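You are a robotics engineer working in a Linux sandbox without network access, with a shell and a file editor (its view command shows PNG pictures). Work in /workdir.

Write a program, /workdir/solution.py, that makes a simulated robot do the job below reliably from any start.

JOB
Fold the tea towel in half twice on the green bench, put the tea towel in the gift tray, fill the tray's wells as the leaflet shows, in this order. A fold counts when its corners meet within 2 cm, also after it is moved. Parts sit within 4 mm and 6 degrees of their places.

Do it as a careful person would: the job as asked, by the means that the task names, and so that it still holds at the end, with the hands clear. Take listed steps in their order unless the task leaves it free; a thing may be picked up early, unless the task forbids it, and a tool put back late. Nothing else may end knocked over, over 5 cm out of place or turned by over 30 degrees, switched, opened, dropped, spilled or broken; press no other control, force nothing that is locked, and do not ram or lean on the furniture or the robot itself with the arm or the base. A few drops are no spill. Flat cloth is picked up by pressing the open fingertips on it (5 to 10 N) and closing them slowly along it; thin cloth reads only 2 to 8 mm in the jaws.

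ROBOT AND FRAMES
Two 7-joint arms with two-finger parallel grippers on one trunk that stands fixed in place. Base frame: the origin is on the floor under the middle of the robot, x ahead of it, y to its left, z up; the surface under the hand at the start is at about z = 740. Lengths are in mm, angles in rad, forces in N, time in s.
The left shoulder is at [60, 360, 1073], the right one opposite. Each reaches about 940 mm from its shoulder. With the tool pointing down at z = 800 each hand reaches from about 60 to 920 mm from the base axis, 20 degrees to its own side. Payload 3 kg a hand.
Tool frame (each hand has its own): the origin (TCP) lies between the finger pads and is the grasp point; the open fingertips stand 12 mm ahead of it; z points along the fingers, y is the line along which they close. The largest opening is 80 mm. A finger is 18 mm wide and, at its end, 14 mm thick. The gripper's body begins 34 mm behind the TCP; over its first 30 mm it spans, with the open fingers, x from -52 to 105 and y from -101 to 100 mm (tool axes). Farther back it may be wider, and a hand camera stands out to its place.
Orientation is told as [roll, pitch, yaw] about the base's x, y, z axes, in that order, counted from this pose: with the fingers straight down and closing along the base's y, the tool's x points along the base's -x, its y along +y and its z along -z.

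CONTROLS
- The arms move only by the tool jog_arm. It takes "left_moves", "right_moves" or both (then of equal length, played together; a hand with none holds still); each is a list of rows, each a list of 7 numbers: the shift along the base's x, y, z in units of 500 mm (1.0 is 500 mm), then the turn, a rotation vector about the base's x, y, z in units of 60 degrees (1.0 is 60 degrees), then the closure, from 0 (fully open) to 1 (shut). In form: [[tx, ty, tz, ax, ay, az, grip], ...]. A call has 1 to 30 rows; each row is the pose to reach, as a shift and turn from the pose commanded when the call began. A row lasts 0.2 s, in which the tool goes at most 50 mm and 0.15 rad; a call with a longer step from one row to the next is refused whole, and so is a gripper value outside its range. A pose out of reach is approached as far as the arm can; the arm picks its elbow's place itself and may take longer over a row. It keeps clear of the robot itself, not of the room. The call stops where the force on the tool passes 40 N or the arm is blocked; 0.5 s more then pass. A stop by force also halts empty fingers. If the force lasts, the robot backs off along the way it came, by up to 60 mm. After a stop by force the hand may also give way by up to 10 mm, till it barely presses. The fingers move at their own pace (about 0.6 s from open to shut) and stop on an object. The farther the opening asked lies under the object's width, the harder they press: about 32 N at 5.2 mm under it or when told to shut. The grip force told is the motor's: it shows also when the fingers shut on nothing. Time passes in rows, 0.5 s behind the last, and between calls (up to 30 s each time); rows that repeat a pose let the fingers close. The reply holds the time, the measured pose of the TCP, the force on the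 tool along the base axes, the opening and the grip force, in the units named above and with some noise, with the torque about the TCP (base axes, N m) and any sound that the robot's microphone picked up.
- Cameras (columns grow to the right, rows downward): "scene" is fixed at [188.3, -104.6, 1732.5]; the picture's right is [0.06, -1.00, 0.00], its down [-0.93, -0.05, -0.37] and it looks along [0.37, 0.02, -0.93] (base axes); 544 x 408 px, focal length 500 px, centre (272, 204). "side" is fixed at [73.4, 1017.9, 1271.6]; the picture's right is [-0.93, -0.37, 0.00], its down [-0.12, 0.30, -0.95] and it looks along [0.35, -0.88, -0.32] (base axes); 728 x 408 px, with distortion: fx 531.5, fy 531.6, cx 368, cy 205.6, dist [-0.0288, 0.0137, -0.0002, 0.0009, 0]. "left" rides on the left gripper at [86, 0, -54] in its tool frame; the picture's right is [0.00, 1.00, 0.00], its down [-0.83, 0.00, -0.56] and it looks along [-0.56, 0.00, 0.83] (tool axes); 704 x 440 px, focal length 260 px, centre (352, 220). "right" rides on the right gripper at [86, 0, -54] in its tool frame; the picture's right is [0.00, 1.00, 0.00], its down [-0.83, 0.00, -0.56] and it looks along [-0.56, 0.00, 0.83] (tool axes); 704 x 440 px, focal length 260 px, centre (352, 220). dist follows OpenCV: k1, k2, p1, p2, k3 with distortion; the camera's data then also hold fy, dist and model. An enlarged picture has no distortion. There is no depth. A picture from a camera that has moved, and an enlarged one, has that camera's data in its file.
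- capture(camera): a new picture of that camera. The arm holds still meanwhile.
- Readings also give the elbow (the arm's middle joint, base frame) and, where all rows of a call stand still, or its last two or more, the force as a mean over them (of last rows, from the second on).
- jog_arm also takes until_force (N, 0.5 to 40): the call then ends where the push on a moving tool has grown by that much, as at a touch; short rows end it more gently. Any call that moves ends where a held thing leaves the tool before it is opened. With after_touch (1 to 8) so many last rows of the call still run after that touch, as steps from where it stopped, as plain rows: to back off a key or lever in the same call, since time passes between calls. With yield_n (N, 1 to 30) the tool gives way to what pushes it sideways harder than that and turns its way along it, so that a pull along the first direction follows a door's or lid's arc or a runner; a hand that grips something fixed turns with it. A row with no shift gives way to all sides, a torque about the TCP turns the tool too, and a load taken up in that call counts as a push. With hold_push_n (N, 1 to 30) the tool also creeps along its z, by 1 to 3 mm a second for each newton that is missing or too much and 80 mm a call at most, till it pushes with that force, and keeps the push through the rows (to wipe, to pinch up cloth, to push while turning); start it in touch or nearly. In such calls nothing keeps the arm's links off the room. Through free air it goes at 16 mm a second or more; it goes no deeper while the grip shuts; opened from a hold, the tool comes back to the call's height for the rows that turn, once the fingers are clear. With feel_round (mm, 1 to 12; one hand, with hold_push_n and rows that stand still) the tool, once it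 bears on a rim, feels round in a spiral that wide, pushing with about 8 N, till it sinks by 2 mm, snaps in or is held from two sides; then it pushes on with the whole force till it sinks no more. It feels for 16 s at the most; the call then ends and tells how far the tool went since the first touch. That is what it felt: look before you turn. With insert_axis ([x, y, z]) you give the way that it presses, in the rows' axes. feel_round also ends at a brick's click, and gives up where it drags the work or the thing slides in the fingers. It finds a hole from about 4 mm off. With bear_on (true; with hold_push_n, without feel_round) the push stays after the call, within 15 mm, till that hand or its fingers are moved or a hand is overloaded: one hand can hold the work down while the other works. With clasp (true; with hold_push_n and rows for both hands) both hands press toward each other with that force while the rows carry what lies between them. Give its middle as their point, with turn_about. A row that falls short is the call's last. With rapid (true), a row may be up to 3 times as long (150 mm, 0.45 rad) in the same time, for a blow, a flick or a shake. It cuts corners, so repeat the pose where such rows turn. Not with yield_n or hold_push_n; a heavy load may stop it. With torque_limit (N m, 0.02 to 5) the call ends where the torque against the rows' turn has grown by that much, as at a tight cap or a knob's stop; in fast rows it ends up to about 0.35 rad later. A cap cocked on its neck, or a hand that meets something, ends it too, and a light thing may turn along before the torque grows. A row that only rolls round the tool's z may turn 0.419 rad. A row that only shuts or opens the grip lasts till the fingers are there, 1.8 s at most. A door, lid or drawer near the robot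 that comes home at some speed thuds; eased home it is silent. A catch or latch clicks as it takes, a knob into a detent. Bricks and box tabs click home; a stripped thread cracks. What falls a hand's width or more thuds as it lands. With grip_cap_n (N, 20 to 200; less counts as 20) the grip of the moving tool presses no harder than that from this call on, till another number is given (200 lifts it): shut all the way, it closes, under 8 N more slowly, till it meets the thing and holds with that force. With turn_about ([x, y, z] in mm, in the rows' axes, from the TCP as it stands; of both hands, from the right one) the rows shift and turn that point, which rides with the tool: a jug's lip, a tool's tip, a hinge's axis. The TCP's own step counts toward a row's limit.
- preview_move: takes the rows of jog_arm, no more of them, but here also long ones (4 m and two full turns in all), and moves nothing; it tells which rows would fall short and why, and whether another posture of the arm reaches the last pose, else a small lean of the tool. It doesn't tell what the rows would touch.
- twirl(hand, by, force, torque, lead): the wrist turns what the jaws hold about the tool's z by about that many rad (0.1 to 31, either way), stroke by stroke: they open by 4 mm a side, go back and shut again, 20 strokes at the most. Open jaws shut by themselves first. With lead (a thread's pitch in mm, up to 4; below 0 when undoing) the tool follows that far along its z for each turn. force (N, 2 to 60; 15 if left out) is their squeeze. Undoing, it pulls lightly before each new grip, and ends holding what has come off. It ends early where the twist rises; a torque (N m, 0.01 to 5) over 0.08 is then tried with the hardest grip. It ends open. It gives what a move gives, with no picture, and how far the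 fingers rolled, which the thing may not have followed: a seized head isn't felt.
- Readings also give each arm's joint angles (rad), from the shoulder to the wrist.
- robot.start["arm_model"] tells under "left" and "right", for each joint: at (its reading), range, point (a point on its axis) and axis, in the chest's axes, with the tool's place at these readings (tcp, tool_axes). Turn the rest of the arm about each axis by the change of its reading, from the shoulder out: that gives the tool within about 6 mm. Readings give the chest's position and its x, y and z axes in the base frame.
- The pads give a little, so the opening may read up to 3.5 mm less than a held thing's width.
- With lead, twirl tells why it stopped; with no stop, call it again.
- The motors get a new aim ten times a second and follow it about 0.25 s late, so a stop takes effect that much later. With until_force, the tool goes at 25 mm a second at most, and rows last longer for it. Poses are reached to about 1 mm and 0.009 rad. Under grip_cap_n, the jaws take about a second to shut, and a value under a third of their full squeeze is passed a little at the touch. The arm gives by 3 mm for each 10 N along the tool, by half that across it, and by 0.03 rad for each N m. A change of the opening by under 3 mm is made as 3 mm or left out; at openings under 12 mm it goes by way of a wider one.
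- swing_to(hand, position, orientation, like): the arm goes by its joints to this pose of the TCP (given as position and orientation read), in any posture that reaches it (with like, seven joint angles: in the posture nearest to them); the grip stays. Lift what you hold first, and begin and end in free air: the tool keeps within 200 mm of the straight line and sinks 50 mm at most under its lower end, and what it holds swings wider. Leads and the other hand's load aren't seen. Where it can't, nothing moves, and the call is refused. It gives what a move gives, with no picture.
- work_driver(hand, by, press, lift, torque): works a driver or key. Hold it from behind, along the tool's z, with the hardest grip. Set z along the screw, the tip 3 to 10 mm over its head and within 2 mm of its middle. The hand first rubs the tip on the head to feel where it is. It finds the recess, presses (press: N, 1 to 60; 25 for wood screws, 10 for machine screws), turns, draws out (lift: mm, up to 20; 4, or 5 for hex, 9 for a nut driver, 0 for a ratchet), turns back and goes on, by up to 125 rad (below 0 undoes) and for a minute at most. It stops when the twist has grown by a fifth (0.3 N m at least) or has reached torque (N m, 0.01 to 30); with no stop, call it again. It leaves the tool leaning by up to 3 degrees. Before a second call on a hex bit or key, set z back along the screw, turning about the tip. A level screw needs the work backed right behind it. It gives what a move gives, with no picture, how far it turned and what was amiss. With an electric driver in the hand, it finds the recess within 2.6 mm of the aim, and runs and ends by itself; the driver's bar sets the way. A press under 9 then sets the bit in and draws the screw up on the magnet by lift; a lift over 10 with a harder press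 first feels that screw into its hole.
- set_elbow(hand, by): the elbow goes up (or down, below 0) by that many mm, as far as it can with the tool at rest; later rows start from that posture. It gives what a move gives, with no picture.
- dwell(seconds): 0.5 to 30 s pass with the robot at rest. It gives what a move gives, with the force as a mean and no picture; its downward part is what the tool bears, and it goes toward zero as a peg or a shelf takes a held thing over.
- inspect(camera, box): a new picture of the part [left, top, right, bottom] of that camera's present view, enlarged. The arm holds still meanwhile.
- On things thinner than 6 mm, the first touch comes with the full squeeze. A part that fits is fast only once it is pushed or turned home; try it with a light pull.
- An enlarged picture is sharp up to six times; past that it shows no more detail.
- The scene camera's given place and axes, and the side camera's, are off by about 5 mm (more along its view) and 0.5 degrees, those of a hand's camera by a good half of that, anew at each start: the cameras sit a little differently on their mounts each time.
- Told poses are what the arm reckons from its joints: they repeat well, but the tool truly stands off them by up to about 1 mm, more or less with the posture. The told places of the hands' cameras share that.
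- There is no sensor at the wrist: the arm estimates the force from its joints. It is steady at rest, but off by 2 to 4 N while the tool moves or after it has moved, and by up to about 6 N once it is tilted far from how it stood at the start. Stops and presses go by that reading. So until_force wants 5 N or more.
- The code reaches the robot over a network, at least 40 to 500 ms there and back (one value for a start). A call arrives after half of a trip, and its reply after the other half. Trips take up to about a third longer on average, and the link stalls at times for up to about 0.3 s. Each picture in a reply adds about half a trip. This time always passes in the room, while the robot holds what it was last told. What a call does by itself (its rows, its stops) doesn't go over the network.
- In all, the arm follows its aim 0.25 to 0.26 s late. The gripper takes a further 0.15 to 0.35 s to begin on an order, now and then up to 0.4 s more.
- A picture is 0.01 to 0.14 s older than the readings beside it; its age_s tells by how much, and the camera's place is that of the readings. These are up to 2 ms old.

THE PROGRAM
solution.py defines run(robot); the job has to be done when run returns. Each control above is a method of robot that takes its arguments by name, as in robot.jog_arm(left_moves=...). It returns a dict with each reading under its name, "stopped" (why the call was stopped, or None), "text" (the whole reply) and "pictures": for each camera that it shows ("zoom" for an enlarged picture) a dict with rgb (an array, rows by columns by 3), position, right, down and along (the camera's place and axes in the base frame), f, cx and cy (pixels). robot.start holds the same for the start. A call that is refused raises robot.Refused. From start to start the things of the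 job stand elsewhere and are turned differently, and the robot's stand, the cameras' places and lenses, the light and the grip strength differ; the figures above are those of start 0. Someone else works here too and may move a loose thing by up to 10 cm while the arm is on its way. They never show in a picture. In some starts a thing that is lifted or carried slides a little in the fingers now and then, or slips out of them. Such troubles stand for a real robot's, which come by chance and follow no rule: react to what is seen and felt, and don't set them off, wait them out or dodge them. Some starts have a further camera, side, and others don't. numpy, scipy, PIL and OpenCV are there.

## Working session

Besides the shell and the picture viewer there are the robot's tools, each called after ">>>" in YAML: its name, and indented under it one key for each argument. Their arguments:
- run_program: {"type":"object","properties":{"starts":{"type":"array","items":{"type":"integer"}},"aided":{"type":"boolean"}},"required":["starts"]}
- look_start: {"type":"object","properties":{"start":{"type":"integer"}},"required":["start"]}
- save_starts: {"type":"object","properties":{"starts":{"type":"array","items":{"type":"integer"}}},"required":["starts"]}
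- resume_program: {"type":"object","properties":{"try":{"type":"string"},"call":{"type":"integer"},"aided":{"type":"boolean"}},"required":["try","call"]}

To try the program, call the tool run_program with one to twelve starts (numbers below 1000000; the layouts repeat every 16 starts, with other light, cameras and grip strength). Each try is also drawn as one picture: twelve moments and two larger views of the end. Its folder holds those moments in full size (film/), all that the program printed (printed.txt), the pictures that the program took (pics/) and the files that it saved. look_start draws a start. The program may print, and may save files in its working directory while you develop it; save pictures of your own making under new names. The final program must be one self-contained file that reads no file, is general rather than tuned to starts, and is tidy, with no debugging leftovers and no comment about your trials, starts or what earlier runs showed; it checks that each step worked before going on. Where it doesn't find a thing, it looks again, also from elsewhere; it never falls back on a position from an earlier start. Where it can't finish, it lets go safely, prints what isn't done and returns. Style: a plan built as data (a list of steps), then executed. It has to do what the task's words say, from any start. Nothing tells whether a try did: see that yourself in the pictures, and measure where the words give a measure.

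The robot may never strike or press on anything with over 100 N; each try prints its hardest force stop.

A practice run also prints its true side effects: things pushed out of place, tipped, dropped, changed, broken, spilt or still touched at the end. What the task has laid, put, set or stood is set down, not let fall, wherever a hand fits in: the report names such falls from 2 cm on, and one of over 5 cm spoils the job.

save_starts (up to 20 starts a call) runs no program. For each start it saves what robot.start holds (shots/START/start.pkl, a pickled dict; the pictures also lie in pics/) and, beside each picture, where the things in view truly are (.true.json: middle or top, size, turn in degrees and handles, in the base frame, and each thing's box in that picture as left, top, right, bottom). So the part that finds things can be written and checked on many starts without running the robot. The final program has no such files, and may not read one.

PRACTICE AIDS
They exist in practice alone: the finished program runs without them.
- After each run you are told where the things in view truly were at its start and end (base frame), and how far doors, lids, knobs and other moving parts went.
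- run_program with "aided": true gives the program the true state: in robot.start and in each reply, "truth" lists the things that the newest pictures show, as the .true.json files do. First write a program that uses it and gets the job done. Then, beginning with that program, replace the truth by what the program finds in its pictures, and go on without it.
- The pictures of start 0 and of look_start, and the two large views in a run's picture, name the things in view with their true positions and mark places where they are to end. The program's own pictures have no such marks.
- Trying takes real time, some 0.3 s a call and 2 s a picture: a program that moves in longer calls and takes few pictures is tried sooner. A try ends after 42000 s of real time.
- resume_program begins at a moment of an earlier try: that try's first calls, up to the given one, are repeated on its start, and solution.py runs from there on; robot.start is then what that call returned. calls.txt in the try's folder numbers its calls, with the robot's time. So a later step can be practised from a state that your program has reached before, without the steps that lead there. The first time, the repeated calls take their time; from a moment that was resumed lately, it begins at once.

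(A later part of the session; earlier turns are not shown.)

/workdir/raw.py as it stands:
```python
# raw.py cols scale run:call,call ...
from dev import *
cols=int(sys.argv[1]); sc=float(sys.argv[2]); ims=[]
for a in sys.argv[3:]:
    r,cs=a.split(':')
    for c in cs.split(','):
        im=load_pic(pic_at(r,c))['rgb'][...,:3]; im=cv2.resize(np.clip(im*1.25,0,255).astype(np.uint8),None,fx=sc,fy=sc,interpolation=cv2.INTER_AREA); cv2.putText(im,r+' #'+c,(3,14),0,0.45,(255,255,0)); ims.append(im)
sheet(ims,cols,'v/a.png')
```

```bash
cd /workdir; cat src/b_see.py src/d_cloth.py src/e_cell.py
```

```text
# ---------------------------------------------------------------- pictures

class Picture:
    """A hand camera's picture, with colours measured against the bench's green."""

    def __init__(self, data, opening=80.0, cast=None, mount=np.zeros(6)):
        self.told = np.array([data[key] for key in ('position', 'right', 'down', 'along')], float)
        self.remount(mount)
        self.f, self.centre = float(data['f']), vec(data['cx'], data['cy'])
        self.rgb = np.asarray(data['rgb'])[..., :3]
        red, green, blue = np.log(cv2.GaussianBlur(self.rgb.astype(np.float32), (0, 0), 0.7) + 5).T
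        self.colours = np.stack([(red + green + blue) / 3, green - (red + blue) / 2, blue - red]).T.copy()
        bench = (np.abs(self.colours[..., 1] - 0.21) < 0.08) & (np.abs(self.colours[..., 2] + 0.05) < 0.25)
        if cast is None or bench.mean() > 0.15:
            cast = np.median(self.colours[bench], axis=0) - vec(0, 0.21, 0) if bench.any() else vec(4.6, 0, 0)
        self.cast = cast
        self.colours -= cast.astype(np.float32)
        rows, columns = np.indices(self.rgb.shape[:2])
        side, low = np.abs(columns - self.centre[0]) / self.f, (rows - self.centre[1]) / self.f
        fingers = (low > 0.27) & (side > opening / 200 - 0.04) & (side < opening / 200 + 0.8 * low)
        self.clear = (~fingers & (low < 0.78)).astype(np.float32)

    def remount(self, mount):
        """Corrects the camera's told place by a shift and a turn in its own axes."""
        self.position = self.told[0] + mount[:3] @ self.told[1:]
        self.axes = Rotation.from_rotvec(mount[3:]).as_matrix() @ self.told[1:]

    def pixels(self, points):
        seen = (np.asarray(points, float) - self.position) @ self.axes.T
        return self.centre + self.f * seen[..., :2] / np.maximum(seen[..., 2:], 1e-3)

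    def on_level(self, pixels, z):
        rays = (np.asarray(pixels, float) - self.centre) / self.f @ self.axes[:2] + self.axes[2]
        return (self.position + rays * (z - self.position[2]) / rays[..., 2:])[..., :2]

    def sample(self, xy, z):
        """Lightness, greenness, blueness and visibility at a 2-d array of places."""
        points = np.concatenate([xy, np.broadcast_to(z, xy.shape[:-1])[..., None]], axis=-1)
        at = np.clip(self.pixels(points) - 0.5, -9999, 9999).astype(np.float32)
        colours = cv2.remap(self.colours, at, None, cv2.INTER_LINEAR)
        return (*colours.transpose(2, 0, 1), cv2.remap(self.clear, at, None, cv2.INTER_LINEAR) > 0.99)


class TopView:
    """A picture redrawn as seen from straight above, on one level."""

    def __init__(self, picture, low, high, z=BENCH + 2, step=2.0):
        self.low, self.step = np.asarray(low, float), step
        self.xy = np.stack(np.meshgrid(np.arange(low[0], high[0], step),
                                       np.arange(low[1], high[1], step), indexing='ij'), axis=-1)
        self.light, self.green, self.blue, self.seen = picture.sample(self.xy, z)

    def disc(self, radius):
        size = 2 * max(1, round(radius / self.step)) + 1
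        return cv2.getStructuringElement(cv2.MORPH_ELLIPSE, (size, size))

    def grow(self, mask, by):
        change = cv2.dilate if by > 0 else cv2.erode
        return change(mask.astype(np.uint8), self.disc(abs(by))) > 0

    def at(self, layer, xy):
        index = np.round((np.asarray(xy) - self.low) / self.step).astype(int)
        index = np.clip(index, 0, np.array(layer.shape) - 1)
        return layer[index[..., 0], index[..., 1]]

    def bench(self):
        return self.seen & (np.abs(self.green - 0.21) < 0.09) & (np.abs(self.blue) < 0.2)

    def circles(self, radius):
        """How much of a circle's edge shows around each place: 1 for all the way round."""
        edges = sum((ndimage.sobel(layer, 0) + 1j * ndimage.sobel(layer, 1)) ** 2
                    for layer in (self.light, 2 * self.green, self.blue)) / (8 * self.step) ** 2
        edges *= self.seen / (np.abs(edges) + 0.02 ** 2)
        steps = np.arange(-round(radius / self.step) - 3, round(radius / self.step) + 4) * self.step
        offsets = steps[:, None] + 1j * steps
        ring = np.exp(-((np.abs(offsets) - radius) / self.step) ** 2)
        return signal.fftconvolve(edges, ring / ring.sum() * np.exp(-2j * np.angle(offsets)), 'same').real

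    def share(self, mask, radius):
        """The part of a disc around each place that the mask covers."""
        disc = self.disc(radius).astype(np.float32)
        return cv2.filter2D(mask.astype(np.float32), -1, disc / disc.sum())

    def towel(self):
        """The largest patch that is not green and is crossed by blue stripes."""
        plain = self.seen & (self.green < 0.105) & (self.blue > -0.4)
        white = ndimage.minimum_filter(np.where(plain, self.blue, 9), round(30 / self.step))
        stripes = plain & (self.blue > 0.06) & (self.blue > white + 0.14) & (white < 0.08)
        stripes = self.grow(self.grow(stripes, -1), 1)
        woven = self.grow(self.grow(stripes, 32), -8)
        patches, count = ndimage.label(self.grow(self.grow(plain & woven, -2), 2))
        if not count:
            return patches > 0
        best = np.argmax(ndimage.sum(stripes, patches, range(1, count + 1))) + 1
        return ndimage.binary_fill_holes(self.grow(self.grow(patches == best, 4), -4))


def find_bench(pictures):
    """The x of the bench's near edge and the y of its left and right edges."""
    views = [TopView(p, (100, -1000), (1000, 1000), BENCH, 4.0) for p in pictures]
    patches, count = ndimage.label(views[0].grow(np.any([v.bench() for v in views], axis=0), -4))
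    if not count:
        raise Trouble('the green bench is not in view')
    top = patches == np.argmax(np.bincount(patches.ravel())[1:]) + 1
    x, y = views[0].xy[:, 0, 0], views[0].xy[0, :, 1]
    near = np.median(x[top.argmax(axis=0)][top.any(axis=0)]) + 8
    front = top[(x > near + 20) & (x < near + 250)]
    return near, np.median(y[::-1][front[:, ::-1].argmax(axis=1)]) - 4, np.median(y[front.argmax(axis=1)]) + 2


def find_mount(sightings, z):
    """The camera's correction that makes all sightings (picture, pixel) of each mark agree."""
    def misfit(mount):
        gaps = [mount / np.repeat([8.0, 0.015], 3)]
        for mark in sightings:
            for picture, _ in mark:
                picture.remount(mount)
            places = np.array([picture.on_level(pixel, z) for picture, pixel in mark])
            gaps.append((places - places.mean(axis=0)).ravel())
        return np.concatenate(gaps)

    return optimize.least_squares(misfit, np.zeros(6), x_scale=np.repeat([1, 0.002], 3), loss='soft_l1').x


# ---------------------------------------------------------------- the towel's outline

LONG, SHORT = 450.0, 320.0      # the towel's sides
CHECK = 39.0                    # from stripe to stripe

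Corner = namedtuple('Corner', 'place inwards lack')


class Outline:
    """The towel's silhouette on the bench."""

    def __init__(self, view):
        self.view, self.mask = view, view.towel()
        self.points = view.xy[self.mask]
        if len(self.points) * view.step ** 2 < 1200:
            raise Trouble('the towel is not in view')
        self.area = len(self.points) * view.step ** 2
        self.depth = ndimage.distance_transform_edt(self.mask) * view.step
        self.middle = self.points.mean(axis=0)

    def thickest(self):
        score = self.depth[self.mask] - 0.3 * np.linalg.norm(self.points - self.middle, axis=1)
        return self.points[np.argmax(score)]

    def tip(self, outwards, around=None, within=90.0):
        """The sharp point that reaches farthest outwards, and the way into the cloth from it."""
        angle = 2 * math.pi * self.view.share(self.mask, 40)
        rim = self.mask & (self.depth < 1.5 * self.view.step)
        if around is not None:
            rim &= np.linalg.norm(self.view.xy - around, axis=-1) < within
        if rim.sum() < 10:
            raise Trouble('no corner of the towel is where it should lie')
        score = self.view.xy[rim] @ outwards - 70 * np.maximum(angle[rim], 1.2) - 25 * angle[rim]
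        tip = self.view.xy[rim][np.argmax(score)]
        close = self.points[np.linalg.norm(self.points - tip, axis=1) < 70]
        return tip, unit(close.mean(axis=0) - tip)

    def fill(self, tip, radius=45.0):
        """The angle that the cloth takes up around a tip."""
        close = np.linalg.norm(self.points - tip, axis=1) < radius
        return 2 * close.sum() * self.view.step ** 2 / radius ** 2

    def room_for_fingers(self, wish, closing, opening):
        """The place nearest to the wished one that has both fingertips on the cloth."""
        ends = (opening / 2 + 5) * closing
        margin = np.minimum(self.view.at(self.depth, self.points + ends),
                            self.view.at(self.depth, self.points - ends))
        cost = np.linalg.norm(self.points - wish, axis=1) + 6 * np.maximum(0, 11 - margin)
        return self.points[np.argmin(cost)]

    def cross_section(self, spot, direction):
        """The middle and half the width of the cloth along a line through spot."""
        steps = np.arange(70.0)
        runs = [np.argmin(np.append(self.view.at(self.mask, spot + side * steps[:, None] * direction), False))
                for side in (1, -1)]
        return spot + direction * np.clip((runs[0] - runs[1]) / 2, -15, 15), sum(runs) / 2

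    def edges(self, spot, direction, band=30.0):
        """The two places where a band through spot leaves the cloth, the one ahead last."""
        steps = np.arange(-LONG, LONG, 0.5)
        lines = spot + np.linspace(-band / 2, band / 2, 15)[:, None, None] * across(direction)
        inside = self.view.at(self.mask, lines + steps[:, None] * direction)
        return (spot + steps[inside.argmax(axis=1)].mean() * direction,
                spot + steps[::-1][inside[:, ::-1].argmax(axis=1)].mean() * direction)

    def weave(self, spot, radius=50.0):
        """The direction of the stripes around a spot, up to a quarter turn."""
        offsets = self.view.xy - spot
        weights = np.exp(-2 * (offsets ** 2).sum(axis=-1) / radius ** 2) * (self.depth > 4)
        close = weights > 0.02
        if close.sum() < 50:
            raise Trouble('the towel does not lie as expected')
        blue = weights[close] * (self.view.blue[close] - np.average(self.view.blue[close], weights=weights[close]))
        angles = np.arange(90) * math.pi / 90
        waves = np.exp(2j * math.pi / CHECK * offsets[close] @ [np.cos(angles), np.sin(angles)])
        return angles[np.argmax(np.abs(blue @ waves).reshape(2, 45).sum(axis=0))]

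    def box(self):
        """Middle, long axis (pointing left), length and width of the box around it."""
        middle, (a, b), degrees = cv2.minAreaRect(self.points.astype(np.float32))
        angle = math.radians(degrees) + (0 if a >= b else math.pi / 2)
        return vec(*middle), heading(nearest_turn(angle, math.pi / 2, math.pi)), max(a, b), min(a, b)

    def corners(self):
        """For each corner of the box, by hand and side: its place, the way inwards, how much cloth it lacks."""
        middle, axis, length, width = self.box()
        corners = {}
        for hand, end in zip(HANDS, (axis, -axis)):
            for side in -1, 1:
                place = middle + end * length / 2 - side * across(axis) * width / 2
                nearest = self.points[np.argmin(np.linalg.norm(self.points - place, axis=1))]
                diagonal = unit(side * across(axis) - end)
                corners[hand, side] = Corner(place, unit(nearest - place + 8 * diagonal), norm(nearest - place))
        return corners


# ---------------------------------------------------------------- the job

OUTWARDS = {'left': vec(0, 1), 'right': vec(0, -1)}


class Cell:
    """The robot at its bench: what is known of the place, and how to look at it."""

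    def __init__(self, robot):
        self.robot, self.arms = robot, Arms(robot)
        self.cast = {hand: None for hand in HANDS}
        self.mount = {hand: np.zeros(6) for hand in HANDS}
        self.near = self.left_edge = self.right_edge = None

    def picture(self, hand):
        data = self.robot.capture(camera=hand)['pictures'][hand]
        picture = Picture(data, self.arms.width(hand), self.cast[hand], self.mount[hand])
        self.cast[hand] = picture.cast
        return picture

    def rest_pose(self, hand):
        return pose((380, 660) if hand == 'left' else (420, -330), 1080)

    def viewpoint(self, hand, xy, height, yaw=0.0, ahead=0.3):
        """A pose with the camera at this height over the bench and xy well in view."""
        at = np.asarray(xy) + (86 - ahead * height) * heading(yaw)
        return airborne(hand, at, BENCH + height - 54, yaw)

    def travel(self, opening=None, **targets):
        """Takes the hands up, over and down to their poses."""
        ways = {}
        for hand, target in targets.items():
            here = self.arms.aim[hand]
            z = max(min(here[2], 1000), min(target[2], 1000), BENCH + 100)
            ways[hand] = [at_height(here, max(z, here[2])), at_height(target, max(z, target[2])), target]
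        self.arms.go(rest=1, opening=opening, **ways)

    def survey(self):
        self.arms.go(left=pose((370, 450), 1150, 0, (-0.12, 0)),
                     right=pose((370, -170), 1150, 0, (-0.12, 0)), opening=80, rest=1)
        pictures = [self.picture(hand) for hand in HANDS]
        self.near, self.left_edge, self.right_edge = find_bench(pictures)
        return pictures
```

```bash
cd /workdir; cat src/g_fold.py; cat exp/common.py exp/dbg.py; cat mk.sh
```

```text
class Pair(namedtuple('Pair', 'middle angle span lean')):
    """Both hands on a line that runs from the right to the left one, cameras outwards, leaning apart."""

    @classmethod
    def through(cls, right, left, lean, ahead=0.0):
        line = left - right
        return cls((right + left) / 2 - ahead * across(unit(line)), angle_of(line), norm(line), lean)

    @property
    def ahead(self):
        return -across(heading(self.angle))

    def poses(self, high, ahead=0.0, tip=0.0):
        """The hands this high over the bench, shifted and with the fingers tipped across their line."""
        poses = {}
        for hand, side in zip(HANDS, (1, -1)):
            out = side * heading(self.angle)
            poses[hand] = airborne(hand, self.middle + ahead * self.ahead + out * self.span / 2, TOUCH + high,
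                                   self.angle - (math.pi if hand == 'left' else 0),
                                   tip * self.ahead - self.lean * out)
        return poses


class Folder:
    """Lifted by both ends of its middle line, the towel hangs in halves; so it is laid down again."""

    def __init__(self, towel):
        self.towel, self.cell, self.arms = towel, towel.cell, towel.arms
        cell = self.cell
        self.first_fold = vec(max(cell.near + 60, 385), max(cell.left_edge - 525, 160))
        self.second_fold = vec(max(cell.near + 70, 400), max(cell.left_edge - 580, 70))

    def follow(self, *stations, **how):
        self.arms.go(**{hand: [station[hand] for station in stations] for hand in HANDS}, **how)

    def come_down(self, pair, opening):
        """From apart to where the hands all but touch the cloth."""
        wide = pair._replace(angle=max(pair.angle, 0.9), span=max(pair.span, 220))
        self.cell.travel(opening=opening, **wide.poses(200))
        self.follow(pair.poses(100), pair.poses(8), rest=1)

    def part(self, pair, ahead):
        """The hands open, rise and go apart."""
        self.arms.opening.update(left=80.0, right=80.0)
        self.follow(pair._replace(span=max(pair.span, 330), lean=0).poses(250, ahead), within=40)

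    def pleat(self, opening):
        self.towel.press({hand: [(vec(0, 0), opening / 2), (vec(0, 0), 0)] for hand in HANDS}, settle=4)

    def unpleat(self, opening):
        """Strokes the pleats flat again and rises."""
        self.towel.press({hand: [(vec(0, 0), opening / 2), (vec(0, 0), opening)] for hand in HANDS})
        self.arms.move(**{hand: shifted(self.arms.aim[hand], dz=60) for hand in HANDS})

    def hems(self, hand):
        """How far the towel reaches to either side of a hand that stands on one of its ends."""
        here = self.arms.aim[hand]
        ahead, aside = np.arange(35.0, 65.0), np.arange(70.0, 185.0, 0.5)
        picture, reaches = self.cell.picture(hand), []
        for side in across(heading(here[3])), -across(heading(here[3])):
            xy = here[:2] + ahead[:, None, None] * heading(here[3]) + aside[:, None] * side
            _, green, _, seen = picture.sample(xy, BENCH + 1.5)
            reaches.append(np.median(aside[np.argmax(seen & (green > 0.105), axis=1)]))
        return np.array(reaches)

    def drape(self, start, end, length):
        """Lifts the pleats, lays the halves towards the robot and tips the pleats over."""
        self.follow(start.poses(length + 20), end.poses(length + 20, length + 50), step=35, rest=2, within=25)
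        self.towel.check_hold(*HANDS)
        self.follow(end.poses(length - 30, length), end.poses(length / 2 - 18, length / 2),
                    end.poses(37, 50, 0.4), end.poses(17, 0, 0.4), step=30)
        self.towel.check_hold(*HANDS)
        self.arms.set_jaws(40, *HANDS)
        self.follow(end.poses(22, -40, 0.4), end.poses(90, -50), step=30, within=40)
        self.part(end, 0)

    def fold_lengthwise(self, outline, inset=20):
        middle, axis, length, _ = outline.box()
        spots = []
        for out in -axis, axis:
            centre = np.mean(outline.edges(middle + out * (length / 2 - 45), across(axis)), axis=0)
            spots.append(outline.edges(centre, out)[1] - inset * out)
        pair = Pair.through(*spots, 0, 2.5)
        self.come_down(pair, 40)
        before = {hand: self.hems(hand) for hand in HANDS}
        self.pleat(40)
        drawn = np.array([before[hand] - self.hems(hand) for hand in HANDS])
        print(before, drawn)
        if drawn.min() < 8 or drawn.max() > 27 or np.ptp(drawn, axis=1).max() > 9:
            self.unpleat(46)
            raise Trouble('the pleats for the first fold are lopsided')
        self.drape(pair, Pair(self.first_fold, 1.75, pair.span, 0), SHORT / 2)

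    def fold_across(self, outline, inset=20, opening=80):
        middle, axis, _, _ = outline.box()
        spots = [outline.edges(np.mean(outline.edges(middle + 40 * out, axis), axis=0), out)[1] - inset * out
                 for out in (across(axis), -across(axis))]
        pair = Pair.through(*spots, 0.25, 4.5)
        self.come_down(pair, opening)
        self.pleat(opening)
        self.drape(pair, Pair(self.second_fold, math.pi / 2, pair.span, pair.lean), LONG / 2)

    def put_in_tray(self, outline, tray, inset=20, opening=70):
        middle, axis, _, _ = outline.box()
        axis = axis * math.copysign(1, axis[0])
        spots = [outline.edges(outline.edges(middle + 50 * out, axis)[0] + (opening / 2 - 3) * axis, out)[1] - inset * out
                 for out in (-across(axis), across(axis))]
        pair = Pair.through(*spots, 0.25)
        self.come_down(pair, opening)
        self.pleat(opening)
        self.lay_in_tray(pair, tray)

    def lay_in_tray(self, pair, tray):
        end = Pair(tray.compartment, angle_of(across(tray.along)), pair.span, pair.lean)
        self.follow(pair.poses(260, 90), end.poses(260, 118, 0.2), step=35, rest=2, within=35)
        self.towel.check_hold(*HANDS)
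        self.follow(end.poses(185, 118, 0.2), end.poses(150, 98, 0.15), end.poses(85, 34), end.poses(45, -18, 0.2),
                    end.poses(35, -50, 0.2), step=30)
        self.arms.set_jaws(40, *HANDS)
        self.follow(end.poses(65, -75, 0.2), end.poses(110, -80), step=30, within=40)
        self.part(end, 0)
def harness(robot,quick=False):
    robot=Spy(robot); cell=Cell(robot)
    if quick: cell.near,cell.left_edge,cell.right_edge=330,590,-690; cell.mount['right']=vec(0.56693,-0.60155,0.94897,0.00672,0.00436,-0.00164)
    else: cell.survey()
    global print
    print=lambda *a:(robot.log.write(f'## #{robot.n} '+' '.join(str(x) for x in a).replace('\n','').replace('array','')+'\n'),robot.log.flush())
    np.set_printoptions(precision=1,suppress=True)
    t=Towel(cell); A=cell.arms
    def note(tag,taut=0):
        c=robot.cor; d={h:np.linalg.norm(c-A.measured(h)[:3],axis=1) for h in HANDS}
        robot.log.write(f"## #{robot.n} {tag} {taut or 0:.0f} "+' '.join(f"{h[0]} c{d[h].argmin()} {np.sort(d[h])[:2].astype(int)} w{A.width(h)}" for h in HANDS)+f" open {robot.open}\n")
    def flat():
        c=robot.cor; i=np.argsort(c[:,0]); n=c[i[:2]][np.argsort(c[i[:2],1])]; f=c[i[2:]][np.argsort(c[i[2:],1])]; d=lambda a,b:norm((a-b)[:2])
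        return f"open {robot.open} near {450-d(*n):.0f} far {450-d(*f):.0f} R {320-d(n[0],f[0]):.0f} L {320-d(n[1],f[1]):.0f} skew {d(n[0],f[1])-d(n[1],f[0]):.0f} z{(np.r_[n[:,2],f[:,2]]-741).astype(int)}"
    def look(xy=None,say=True):
        o=t.overview(xy); m,ax,L,W=o.box()
        if say: robot.log.write(f"##    look #{robot.n} box {L:.0f} {W:.0f} area {o.area/1440:.0f} {flat()}\n")
        return o
    return robot,cell,t,A,note,look,flat
def gaps(robot,tag):
    c=robot.cor; d=np.linalg.norm(c[:,None]-c[None],axis=-1)
    robot.log.write(f"## #{robot.n} {tag} gaps "+' '.join(f'{i}{j}:{d[i,j]:.0f}' for i in range(4) for j in range(i+1,4))+f" z{(c[:,2]-740).astype(int)} xy {c[:,:2].astype(int).tolist()}\n"); robot.log.flush()
def prepare(robot,cell,t):
    K=Packer(cell); R=K.survey(); K.calibrate(R.tray)
    for _ in range(5):
        way=[p for p in R.parts if p.xy[0]<cell.near+440 and p.xy[1]>t.right_y-140]
        if not way: break
        K.set_aside(R,max(way,key=lambda p:(p.kind.height,p.xy[1]))); R=K.survey()
    return K,R
def tryPinch(robot,t,hand,spot,closing,w,push,rows,tag,undo=True):
    A=t.arms; st=t.stance(hand,Pinch(spot,closing,w,closing)); A.opening[hand]=w; t.cell.travel(**{hand:st})
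    t.press({hand:[(vec(0,0),w*(1-(i+1)/rows)) for i in range(rows)]},push=push)
    w1=A.width(hand); z=A.measured(hand)[2]
    gaps(robot,f'{tag} w{w} push{push} rows{rows} -> {w1} z{z:.1f} top {robot.T["tea towel"][0]["top_z"]}')
    if undo:
        t.press({hand:[(vec(0,0),w*(i+1)/4) for i in range(4)]},push=push,settle=2); A.move(**{hand:shifted(A.aim[hand],dz=50)})
def vgaps(robot,tag):
    c=robot.cor; d=np.linalg.norm(c[:,None]-c[None],axis=-1)
    robot.log.write(f"## #{robot.n} {tag} max {d.max():.0f} at {c.mean(0).round().tolist()} rel {(c-c.mean(0)).round().astype(int).tolist()} top {robot.T['tea towel'][0]['top_z']}\n"); robot.log.flush()
def spy_press(robot,t):
    pr=t.press; A=t.arms
    def press(strokes,**k):
        c=robot.cor.copy(); t0=A.reading['time']; r=pr(strokes,**k); print('press',[A.width(h) for h in strokes],round(A.reading['time']-t0,1),'s moved',(robot.cor-c).astype(int).tolist(),'top',robot.T['tea towel'][0]['top_z']); return r
    t.press=press
    def rel(h,tag): c=robot.cor; print(tag,f'w{A.width(h)} max {np.linalg.norm(c[:,None]-c[None],axis=-1).max():.0f}',(c-A.measured(h)[:3]).round().astype(int).tolist(),'top',robot.T['tea towel'][0]['top_z'])
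    return rel
def spy_fold(robot,t):
    F=Folder(t); spy_press(robot,t); fo=F.follow; pl=F.pleat
    zoom=lambda:[robot.inspect(camera=h,box=[102,130,602,440]) for h in HANDS]
    def follow(*a,**k):
        fo(*a,**k)
        if t.arms.opening['left']==0: vgaps(robot,f"  held {[t.arms.width(h) for h in HANDS]} z{t.arms.aim['left'][2]:.0f}")
    def pleat(w):
        pl(w)
        if w>50: zoom()
    F.follow,F.pleat=follow,pleat
    return F
def true_tray(robot):
    tt=[x for x in robot.T['gift tray'] if 'top' in x][0]['top']
    return namedtuple('T','compartment along')(vec(*tt[:2]),vec(1,0))
def spy_views(robot,t):
    views=[]; pic=t.cell.picture; last={}
    def picture(h): last['p']=pic(h); return last['p']
    t.cell.picture=picture
    def keep(o,tag):
        p=last['p']; m=o.box()[0]; v=TopView(p,m-(200,265),m+(200,265),step=2.0)
        at=(p.pixels(np.dstack([v.xy,np.full(v.xy.shape[:2],742)]))-0.5).clip(-9999,9999).astype(np.float32)
        im=np.clip(cv2.remap(np.ascontiguousarray(p.rgb),at,None,cv2.INTER_LINEAR)*1.2,0,255).astype(np.uint8)[:200,:265].copy()
        if robot.cor is not None:
            for c in robot.cor: i=(c[:2]-v.low)/2; cv2.circle(im,(int(i[1]),int(i[0])),3,(255,0,0),-1)
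        im=np.ascontiguousarray(im[::-1,::-1]); cv2.putText(im,f'#{robot.n} {tag}',(3,12),0,0.42,(255,255,0)); views.append(im)
        cv2.imwrite('views.png',np.hstack(views)[...,::-1])
    return keep

import traceback
class Spy:
    """development only: logs every call"""
    def __init__(s,robot):
        s.r=robot; s.start=robot.start; s.n=0; s.log=open('log.txt','w'); s.cor=None; s.T={}; s.note(robot.start,'start')
    def note(s,l,name):
        f=lambda v:'['+' '.join(f'{x:.0f}' for x in v)+']'
        st=[x.name for x in traceback.extract_stack()[4:-2] if x.name not in('jog','move','go','call','run','picture','<lambda>')]
        t=f"{s.n} {name} {'>'.join(st[-3:])}"
        if 'time' in l: t+=f" t={l['time']:.0f} {l['stopped'] or ''}"+''.join(f" | {h[0]} {f(l[h+'_position'])} F{f(l[h+'_ft_force'])} w{l[h+'_width']}" for h in ('left','right'))
        if 'out of reach' in l.get('text',''): t+=' REACH '+' '.join(x for x in l['text'].split('\n') if 'out of reach' in x)[:200]
        tt={}
        for th in l.get('truth',[]) or []:
            tt.setdefault(th['name'],[]).append(th)
            if th['name']=='tea towel':
                c=np.array(th['own_corners'])
                if s.cor is None or np.abs(c-s.cor).max()>1: t+='\n      '+' '.join(f(x) for x in c)+f" open {th['lies_open']} top {th['top_z']}"
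                s.cor=c; s.open=th['lies_open']
        s.T.update(tt)
        s.log.write(t+'\n'); s.log.flush()
    def __getattr__(s,name):
        def call(**k):
            s.n+=1; l=getattr(s.r,name)(**k); s.note(l,name); return l
        return call
    def say(s,tag):
        c=s.cor
        t=f"#{s.n} {tag} open {s.open} z{c[:,2].astype(int)-740} sides {[round(norm(c[i]-c[(i+1)%4])) for i in range(4)]} diag {round(norm(c[0]-c[2]))} {round(norm(c[1]-c[3]))}"
        print(t); s.log.write(t+'\n'); s.log.flush()
#!/bin/bash
cd /workdir; cat src/[a-y]_*.py exp/dbg.py exp/common.py exp/$1.py > solution.py; python -m pyflakes solution.py 2>/dev/null || python -m py_compile solution.py; date
```

```bash
cd /workdir; cat exp/t5.py exp/t4.py exp/p1.py exp/g9.py
```

```text
def run(robot):
    robot,cell,t,A,note,look,flat=harness(robot); F=Folder(t); keep=spy_views(robot,t)
    k0=int(robot.start['left_position'][0]*10); RAPID=k0%2
    def see(tag):
        o=t.overview(); _,_,L,W=o.box(); print(f"{tag} box {L:.0f} {W:.0f} area {o.area/1440:.0f} lack",[round(c.lack) for c in o.corners().values()],flat()); keep(o,tag); return o
    def best(o):
        tips=[o.tip(heading(a)) for a in np.arange(0,2*math.pi,math.pi/6)]
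        return max(tips,key=lambda t:norm(t[0]-o.middle)-70*o.fill(t[0]))
    def put_down():
        held=[h for h in HANDS if A.opening[h]==0 and A.width(h)>0.6]
        for h in HANDS:
            if h not in held: A.move(opening=80,**{h:shifted(A.aim[h],dz=60 if A.aim[h][2]<900 else 1)}); A.move(**{h:[at_height(A.aim[h],max(A.aim[h][2],1000)),cell.rest_pose(h)]})
        if held and max(A.aim[h][2] for h in held)>TOUCH+60:
            if len(held)==1:
                h=held[0]; A.move(step=30,**{h:t.path(h,pose(t.middle+OUTWARDS[h]*170,0,A.aim[h][3]),OUTWARDS[h],360,0)})
            else: A.move(step=30,**{h:airborne(h,(t.middle[0],A.aim[h][1]),TOUCH+20,A.aim[h][3]) for h in held})
        t.let_go(*HANDS)
    def relay(o,side,way):
        C=o.corners(); _,axis,_,_=o.box(); inw=side*across(axis); w=50
        sp=[o.room_for_fingers(C[h,side].place+e*22+inw*42,inw,w) for h,e in (('right',axis),('left',-axis))]
        pair=Pair.through(*sp,0); st={h:t.stance(h,Pinch(s,inw,w,inw)) for h,s in zip(('right','left'),sp)}
        pair=pair._replace(angle=angle_of(axis)); P=pair.poses(6)
        for h,s in zip(('right','left'),sp): P[h][:2]=s; P[h][4:]=st[h][4:]
        cell.travel(opening=w,**P); F.pleat(w); note('pinch')
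        if min(A.width(h) for h in HANDS)<1.2: F.unpleat(w); raise Trouble('empty')
        length=279; back=-way; end=Pair(vec(t.hems[way]+back*(41 if way==side else 35),t.right_y+225),math.pi/2,pair.span-8,0)
        drag=min(40,t.hems[-1]-cell.near) if way>0 else 40
        F.follow(pair._replace(middle=pair.middle+inw*110).poses(170),end.poses(length+5,back*(length+drag)),step=40,rest=3,within=30); t.check_hold(*HANDS)
        A.move(step=8,options={'until_force':5.5},left=shifted(A.aim['left'],dy=25)); taut=A.aim['left'][1]-A.aim['right'][1]
        end=end._replace(span=taut-10); F.follow(end.poses(length+5,back*(length+drag)),rest=3); note('hang',taut)
        if RAPID:
            st=[end.poses(h,back*(d+drag*f)) for h,d,f in ((length-45,length-50,0.3),(135,140,0),(80,85,0),(45,50,0),(25,25,0),(12,8,0),(8,0,0))]
            A.jog({h:[(s[h],0) for s in st] for h in HANDS},rapid=True)
        else: F.follow(end.poses(length-35,back*length),end.poses(length/2-18,back*length/2),end.poses(24,back*35),end.poses(8),step=30)
        t.check_hold(*HANDS)
        if way==side: F.unpleat(w+4)
        else:
            A.set_jaws(34,*HANDS); A.move(step=12,**{h:[shifted(A.aim[h],dz=-5.5),shifted(A.aim[h],dx=way*75,dz=-5.5),shifted(A.aim[h],dx=way*75,dz=50)] for h in HANDS})
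        A.opening.update(left=80,right=80)
    def sweep(cs):
        ways={}
        for h,c in cs.items():
            yaw=nearest_turn(angle_of(c.inwards),easy_yaw(h,c.place),math.pi)
            ps=[airborne(h,c.place+c.inwards*d,TOUCH+1.5,yaw) for d in (min(2*c.lack+28,150),-12)]
            ways[h]=[shifted(p,dz=7*norm(p[4:])) for p in ps]
        cell.travel(opening=6,**{h:shifted(w[0],dz=10) for h,w in ways.items()})
        A.move(step=10,**{h:[w[0],w[0],w[1]] for h,w in ways.items()}); A.move(**{h:shifted(A.aim[h],dz=50) for h in ways}); A.opening.update(left=80,right=80)
    o=look((cell.near+200,cell.left_edge-420),False); tip=best(o); passes=0; first=True; print('rapid',RAPID)
    while A.reading['time']<430:
        try:
            _,ax,L,W=o.box()
            if not(o.area>0.7*144000 and 405<L<480 and 270<W<350 and abs(ax[0])<0.35):
                cell.travel(right=cell.rest_pose('right'))
                taut=t.draw_diagonal(tip,6 if first else 0); first=False; note('draw',taut); t.let_go('left'); o=look(say=False)
                tip=t.upper_corner(o)
                if taut<470: t.let_go(*HANDS); continue
                taut=t.turn_open(o,tip); note(f'open',taut); t.let_go(*HANDS)
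                if taut is None: continue
                o=see('opened'); tip=best(o); continue
            C=o.corners(); bad={s:sum(C[h,s].lack for h in HANDS) for s in (-1,1)}
            if max(c.lack for c in C.values())<6 and L>448 and W>317:
                print('FLAT',flat())
                if passes>=3: return
            side=min(bad,key=bad.get); way=-side if (passes+k0//2)%3 else side; passes+=1
            relay(o,side,way); o=see(f's{side} '+('same' if way==side else 'flip'))
            C=o.corners(); did=False
            for s in (-1,1):
                cs={h:C[h,s] for h in HANDS if C[h,s].lack>=6}
                if cs: sweep(cs); did=True
            if did: o=see('swept')
            tip=best(o)
        except Trouble as e:
            note('TROUBLE '+str(e)); put_down(); o=see('trouble'); tip=best(o)
def run(robot):
    robot,cell,t,A,note,look,flat=harness(robot)
    def best(o):
        tips=[o.tip(heading(a)) for a in np.arange(0,2*math.pi,math.pi/6)]
        return max(tips,key=lambda t:norm(t[0]-o.middle)-70*o.fill(t[0]))
    o=look((cell.near+200,cell.left_edge-420),False); tip=best(o); k0=int(robot.start['left_position'][0]*10); passes=0
    for i in range(4):
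        try:
            taut=t.draw_diagonal(tip,6 if i==0 else 0); note('draw',taut); t.let_go('left'); o=look(say=False)
            tip=t.upper_corner(o)
            if taut<470: t.let_go(*HANDS); continue
            taut=t.turn_open(o,tip); note(f'open',taut); t.let_go(*HANDS)
            if taut is None: continue
            way=1
            while passes<3:
                o=look()
                tips={h:o.tip(unit(vec(-way,0)+0.8*OUTWARDS[h])) for h in HANDS}
                a,b=tips['left'][0],tips['right'][0]
                if not(o.area>0.72*144000 and 405<norm(a-b)<475): break
                way=-way; passes+=1; v=k0%2
                yaws=t.take_hem(tips,gather=v==1)
                note(f'hem v{v} way {way}',t.stretch_and_lay(yaws,way,[62,30][v],[345,420][v])); t.smooth_out([45,25][v])
            else:
                look(); return
            tip=min(tips.values(),key=lambda t:abs(o.fill(t[0])-1.57))
        except Trouble as e:
            note('TROUBLE '+str(e))
            held=[h for h in HANDS if A.opening[h]<5 and A.width(h)>0.6 and A.aim[h][2]>800]
            if held:
                other='left' if held[0]=='right' else 'right'
                t.let_go(other); cell.travel(**{other:cell.rest_pose(other)})
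                t.lay({held[0]:pose(t.middle+OUTWARDS[held[0]]*150,0,A.aim[held[0]][3])},OUTWARDS[held[0]],400,0)
            t.let_go(*HANDS); o=look(); tip=best(o)
def run(robot):
    robot=Spy(robot); cell=Cell(robot); A=cell.arms; cell.survey(); t=Towel(cell); K=Packer(cell)
    say=lambda s:(robot.log.write(f'## #{robot.n} {s}\n'),robot.log.flush())
    def errs(R):
        say('survey '+' '.join(f"{p.kind.name[-3:]}{min((p.xy-x['centre'][:2] for x in robot.T[p.kind.name]),key=norm).round()}" for p in R.parts)+f" tray {(R.tray.compartment-[x for x in robot.T['gift tray'] if 'top' in x][0]['top'][:2]).round()}")
    R=K.survey(); errs(R); K.calibrate(R.tray); say(f"mount {cell.mount['right'].round(4).tolist()}")
    pp=K.pinpoint
    def pin(near,z,*a,**k):
        m=pp(near,z,*a,**k); tt=[x for x in robot.T['gift tray'] if 'top' in x][0]['top']
        c=[vec(*x['centre'][:2]) for n in(FLASK,TIN,CUP) for x in robot.T[n.name]] if z!=WELL_RIM else [vec(tt[0]+102-68*i,tt[1]-139) for i in range(4)]
        say(f"  pin z{z:.0f} err {min((m-q for q in c),key=norm).round(1)}"); return m
    K.pinpoint=pin
    ch=K.choose_holds
    def choose(R,part,xy,foot):
        h=ch(R,part,xy,foot); say(f"  holds {part.kind.name} "+('None' if h is None else f"{h[0].round(2).tolist()} {h[1].round(2).tolist()}")); return h
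    K.choose_holds=choose
    lo=K.lower
    def lower(p):
        s=lo(p); say(f"  lower short {s:.1f} w{A.width('right')}"); return s
    K.lower=lower
    for _ in range(9):
        try:
            R=K.survey(); errs(R)
            way=[p for p in R.parts if p.xy[0]<cell.near+440 and p.xy[1]>t.right_y-140]
            if way: K.set_aside(R,max(way,key=lambda p:(p.kind.height,p.xy[1]))); continue
            todo=[w for w in range(4) if not any(R.tray.holds(p,w) for p in R.parts)]
            if not todo: say('DONE'); break
            w=todo[0]; part=[p for p in R.parts if p.kind is LEAFLET[w] and not any(R.tray.holds(p,i) for i in range(4))][0]
            h=K.choose_holds(R,part,R.tray.wells[w],TRAY_FLOOR)
            if h: K.seat(R,part,w,h)
            else: K.set_aside(R,part)
        except Trouble as e:
            say('TROUBLE '+str(e)); A.set_jaws(80,'right'); A.move(right=shifted(A.aim['right'],dz=100))
    for n in (FLASK,TIN,CUP): say(str([(x['centre'],x['tilt']) for x in robot.T[n.name]]))
def run(robot):
    robot,cell,t,A,note,look,flat=harness(robot,True); F=spy_fold(robot,t); A.opening.update(left=80,right=80)
    for inset in (20,28,14):
        o=look()
        try: F.fold_lengthwise(o,inset); break
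        except Trouble as e: print(e)
    o=look(F.first_fold+vec(80,0),False); gaps(robot,f'fold1 {np.round(o.box()[2:])}'); A.move(right=shifted(A.aim['right'],dz=5)); gaps(robot,'RESUME')
    F.fold_across(o)
    o=look(F.second_fold+vec(110,0),False); vgaps(robot,f'fold2 {np.round(o.box()[2:])}'); robot.inspect(camera='right',box=[202,100,502,290]); A.move(right=shifted(A.aim['right'],dz=5)); vgaps(robot,'RESUME')
    T=true_tray(robot); F.put_in_tray(o,T)
    cell.travel(left=cell.rest_pose('left'),right=cell.viewpoint('right',T.compartment,300,ahead=0.5)); robot.inspect(camera='right',box=[152,80,552,330]); vgaps(robot,'in tray')
```

```bash
cd /workdir; ls; ls tries 2>/dev/null | grep -E '^(026|054)'; cat two.sh show.sh; sed -n 1,30p views.py; nproc; which gcc g++ cc
```

```text
__pycache__
circ.py
common.py
data
dev.py
exp
kin.py
lg.sh
lk.py
lk2.py
mk.sh
mock.py
pics
raw.py
runs
sh.py
shots
show.sh
solution.py
src
start0
th.py
tp.py
tq.py
tq2.py
tv.py
two.sh
v
views.py
#!/bin/bash
# two.sh cols scale runs...
cd /workdir; c=$1; s=$2; shift 2; date; a=""
for r in "$@"; do d=$(basename $(ls -d runs/${r}_start* | head -1)); echo == $d; grep '^##' runs/$d/log.txt | cut -c4-200; l=$(grep -E "^[0-9]+ (inspect)" runs/$d/log.txt | cut -d' ' -f1 | paste -sd,); [ -n "$l" ] && a="$a $d:$l"; done
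[ -n "$a" ] && python raw.py $c $s $a
#!/bin/bash
# show.sh run cols scale [kinds]
cd /workdir; grep -E "^[0-9]+ (${4:-capture|inspect})" runs/$1/log.txt | cut -d' ' -f1 | paste -sd, > /tmp/c; python raw.py $2 $3 $1:$(cat /tmp/c)
# views.py run cols [starts]
import sys,glob,cv2,numpy as np
cols=int(sys.argv[2]); rows=[]
for f in sorted(glob.glob(f'/workdir/runs/{sys.argv[1]}_start*/views.png')):
    s=f.split('start')[1].split('/')[0]
    if len(sys.argv)>3 and s not in sys.argv[3].split(','): continue
    im=cv2.imread(f); n=im.shape[1]//265; im=np.hstack([im,np.zeros((200,265*(-n%cols),3),np.uint8)])
    for k in range(0,im.shape[1],265*cols): r=im[:,k:k+265*cols].copy(); cv2.putText(r,s,(3,195),0,0.6,(255,255,255),2); rows.append(r)
cv2.imwrite('/workdir/v/a.png',np.vstack(rows)); print(len(rows))
2which: no gcc in (/usr/local/sbin:/usr/local/bin:/usr/sbin:/usr/bin:/sbin:/bin)
which: no g++ in (/usr/local/sbin:/usr/local/bin:/usr/sbin:/usr/bin:/sbin:/bin)
which: no cc in (/usr/local/sbin:/usr/local/bin:/usr/sbin:/usr/bin:/sbin:/bin)
```

```bash
cd /workdir; ls runs | grep -E '^(026|054)'; for s in 12 16 22; do grep -E "REACH" runs/054_start$s/log.txt | cut -c1-420 | head -2; done; for d in runs/026_start*; do echo $d; grep '^##' $d/log.txt | grep -E 'look|hem' | cut -c4-130; done | head -70
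```

```text
026_start0
026_start12
026_start13
026_start16
026_start22
026_start4
026_start6
026_start9
054_start0
054_start12
054_start13
054_start16
054_start22
054_start4
054_start6
054_start9
71 jog_arm relay t=188  | l [288 513 792] F[0 2 -2] w33.9 | r [288 155 796] F[1 -1 -1] w34.4 REACH left hand out of reach, approached as far as the arm can: row 12 (row 12: the arm would meet the robot's body; short by 7.0 mm and 0.0 rad)
72 jog_arm see>overview>travel t=190  | l [288 513 792] F[1 0 -1] w79.8 | r [287 156 837] F[1 -2 -1] w79.5 REACH left hand out of reach, approached as far as the arm can: row 1 (row 1: joint 4 at its end (1 is at the shoulder); short by 42.0 mm and 0.0 rad)
73 jog_arm see>overview>travel t=204  | l [379 660 1078] F[-1 1 -1] w80.2 | r [410 140 1100] F[0 -0 -1] w80.2 REACH right hand out of reach, approached as far as the arm can: row 12 (row 12: the arm would meet the other arm; short by 8.0 mm and 0.0 rad)
66 jog_arm relay t=183  | l [736 493 756] F[-1 1 1] w34.4 | r [729 74 754] F[-1 -1 -0] w34.4 REACH right hand out of reach, approached as far as the arm can: row 8 (row 8: the arm is stretched; short by 6.0 mm and 0.0 rad)
67 jog_arm see>overview>travel t=185  | l [736 493 1000] F[0 0 -0] w79.5 | r [728 73 991] F[-1 0 -2] w79.5 REACH right hand out of reach, approached as far as the arm can: row 6 (row 6: the arm is stretched; short by 11.0 mm and 0.0 rad)
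runs/026_start0
   look #62 box 438 304 area 82 open 0.78 near 40 far 34 R 81 L 47 skew -12 z[0 0 0 0]
#70 hem v1 way -1 378 l c3 [ 28 287] w2.1 r c0 [ 35 227] w2.2 open 0.82
   look #74 box 460 322 area 95 open 0.89 near 7 far 22 R 54 L -0 skew 56 z[0 0 0 5]
#83 hem v1 way 1 394 l c2 [ 34 283] w2.7 r c1 [ 32 258] w2.9 open 0.89
   look #87 box 463 329 area 100 open 0.96 near 4 far 11 R 18 L -2 skew 26 z[0 0 0 8]
#95 hem v1 way -1 399 l c3 [ 31 284] w2.7 r c0 [ 34 280] w2.5 open 0.91
   look #99 box 458 326 area 100 open 0.96 near 1 far 2 R 17 L -1 skew 15 z[0 0 0 8]
runs/026_start12
runs/026_start13
   look #40 box 434 299 area 78 open 0.78 near 73 far 22 R 110 L 99 skew 47 z[ 0  0  0 15]
   look #79 box 461 255 area 70 open 0.67 near 2 far 46 R 120 L 124 skew 53 z[0 0 8 0]
   look #136 box 550 231 area 42 open 0.41 near 195 far 16 R 37 L 45 skew -319 z[ 0 15 19  1]
runs/026_start16
   look #63 box 435 317 area 86 open 0.84 near 45 far 9 R 47 L 82 skew 70 z[ 0  3  0 11]
#72 hem v0 way -1 321 l c3 [ 21 290] w2.3 r c0 [ 42 252] w2.3 open 0.84
   look #77 box 449 323 area 93 open 0.91 near 53 far 18 R 42 L 40 skew 111 z[0 0 0 4]
#85 hem v0 way 1 342 l c2 [ 32 258] w2.3 r c1 [ 40 262] w2.3 open 0.88
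   look #89 box 454 323 area 96 open 0.94 near 28 far 16 R 38 L 25 skew 77 z[0 0 0 4]
#98 hem v0 way -1 306 l c3 [ 32 312] w2.7 r c0 [ 41 285] w3.0 open 0.89
   look #103 box 457 323 area 98 open 0.96 near 34 far 21 R 17 L 39 skew 97 z[0 0 0 4]
runs/026_start22
   look #39 box 450 328 area 93 open 0.92 near -1 far 22 R 3 L 17 skew -4 z[ 8  0  0 16]
   look #50 box 445 310 area 93 open 0.92 near 12 far 2 R 10 L 8 skew -13 z[14  0  0  7]
   look #89 box 456 300 area 85 open 0.82 near 1 far 17 R 78 L 65 skew 31 z[10  0  0  0]
#97 hem v1 way -1 395 l c3 [ 29 287] w1.7 r c0 [ 31 285] w2.2 open 0.93
   look #101 box 455 318 area 98 open 0.97 near -1 far 2 R 2 L 1 skew 10 z[7 0 0 0]
   look #118 box 458 183 area 36 open 0.35 near 381 far 103 R 261 L 66 skew 223 z[ 0  0  0 14]
   look #157 box 462 286 area 77 open 0.76 near 6 far 16 R 72 L 90 skew 35 z[ 0  0  0 10]
runs/026_start4
   look #63 box 459 292 area 79 open 0.76 near 1 far 10 R 125 L 53 skew -17 z[0 0 8 0]
   look #74 box 452 295 area 82 open 0.79 near 52 far 3 R 122 L 48 skew -48 z[14  1  6  0]
   look #116 box 466 297 area 88 open 0.83 near -7 far 20 R 51 L 70 skew 27 z[0 0 5 0]
#125 hem v1 way -1 404 l c3 [ 32 286] w2.1 r c0 [ 22 273] w2.6 open 0.9
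   look #129 box 460 327 area 101 open 0.98 near -1 far 19 R 23 L -3 skew 41 z[6 0 0 0]
   look #141 box 460 326 area 98 open 0.94 near -3 far 28 R 23 L 6 skew 40 z[5 0 0 9]
   look #175 box 569 206 area 41 open 0.39 near 173 far 12 R 38 L 103 skew -374 z[ 3 15 18  0]
runs/026_start6
runs/026_start9
   look #65 box 453 283 area 79 open 0.76 near 14 far 12 R 126 L 59 skew -21 z[0 0 0 0]
#73 hem v1 way -1 407 l c3 [ 33 288] w2.5 r c0 [ 27 215] w2.9 open 0.82
   look #77 box 454 330 area 92 open 0.88 near 55 far 21 R 73 L -3 skew -16 z[9 0 0 0]
   look #87 box 454 309 area 89 open 0.85 near 50 far 14 R 64 L 13 skew -22 z[10  0  0 10]
   look #127 box 443 316 area 86 open 0.76 near 22 far 15 R 169 L 18 skew -35 z[0 1 0 0]
#135 hem v1 way -1 386 l c3 [ 35 286] w1.9 r c0 [ 58 217] w3.4 open 0.75
   look #139 box 454 316 area 83 open 0.79 near 18 far 2 R 141 L 5 skew -33 z[0 0 0 0]
```

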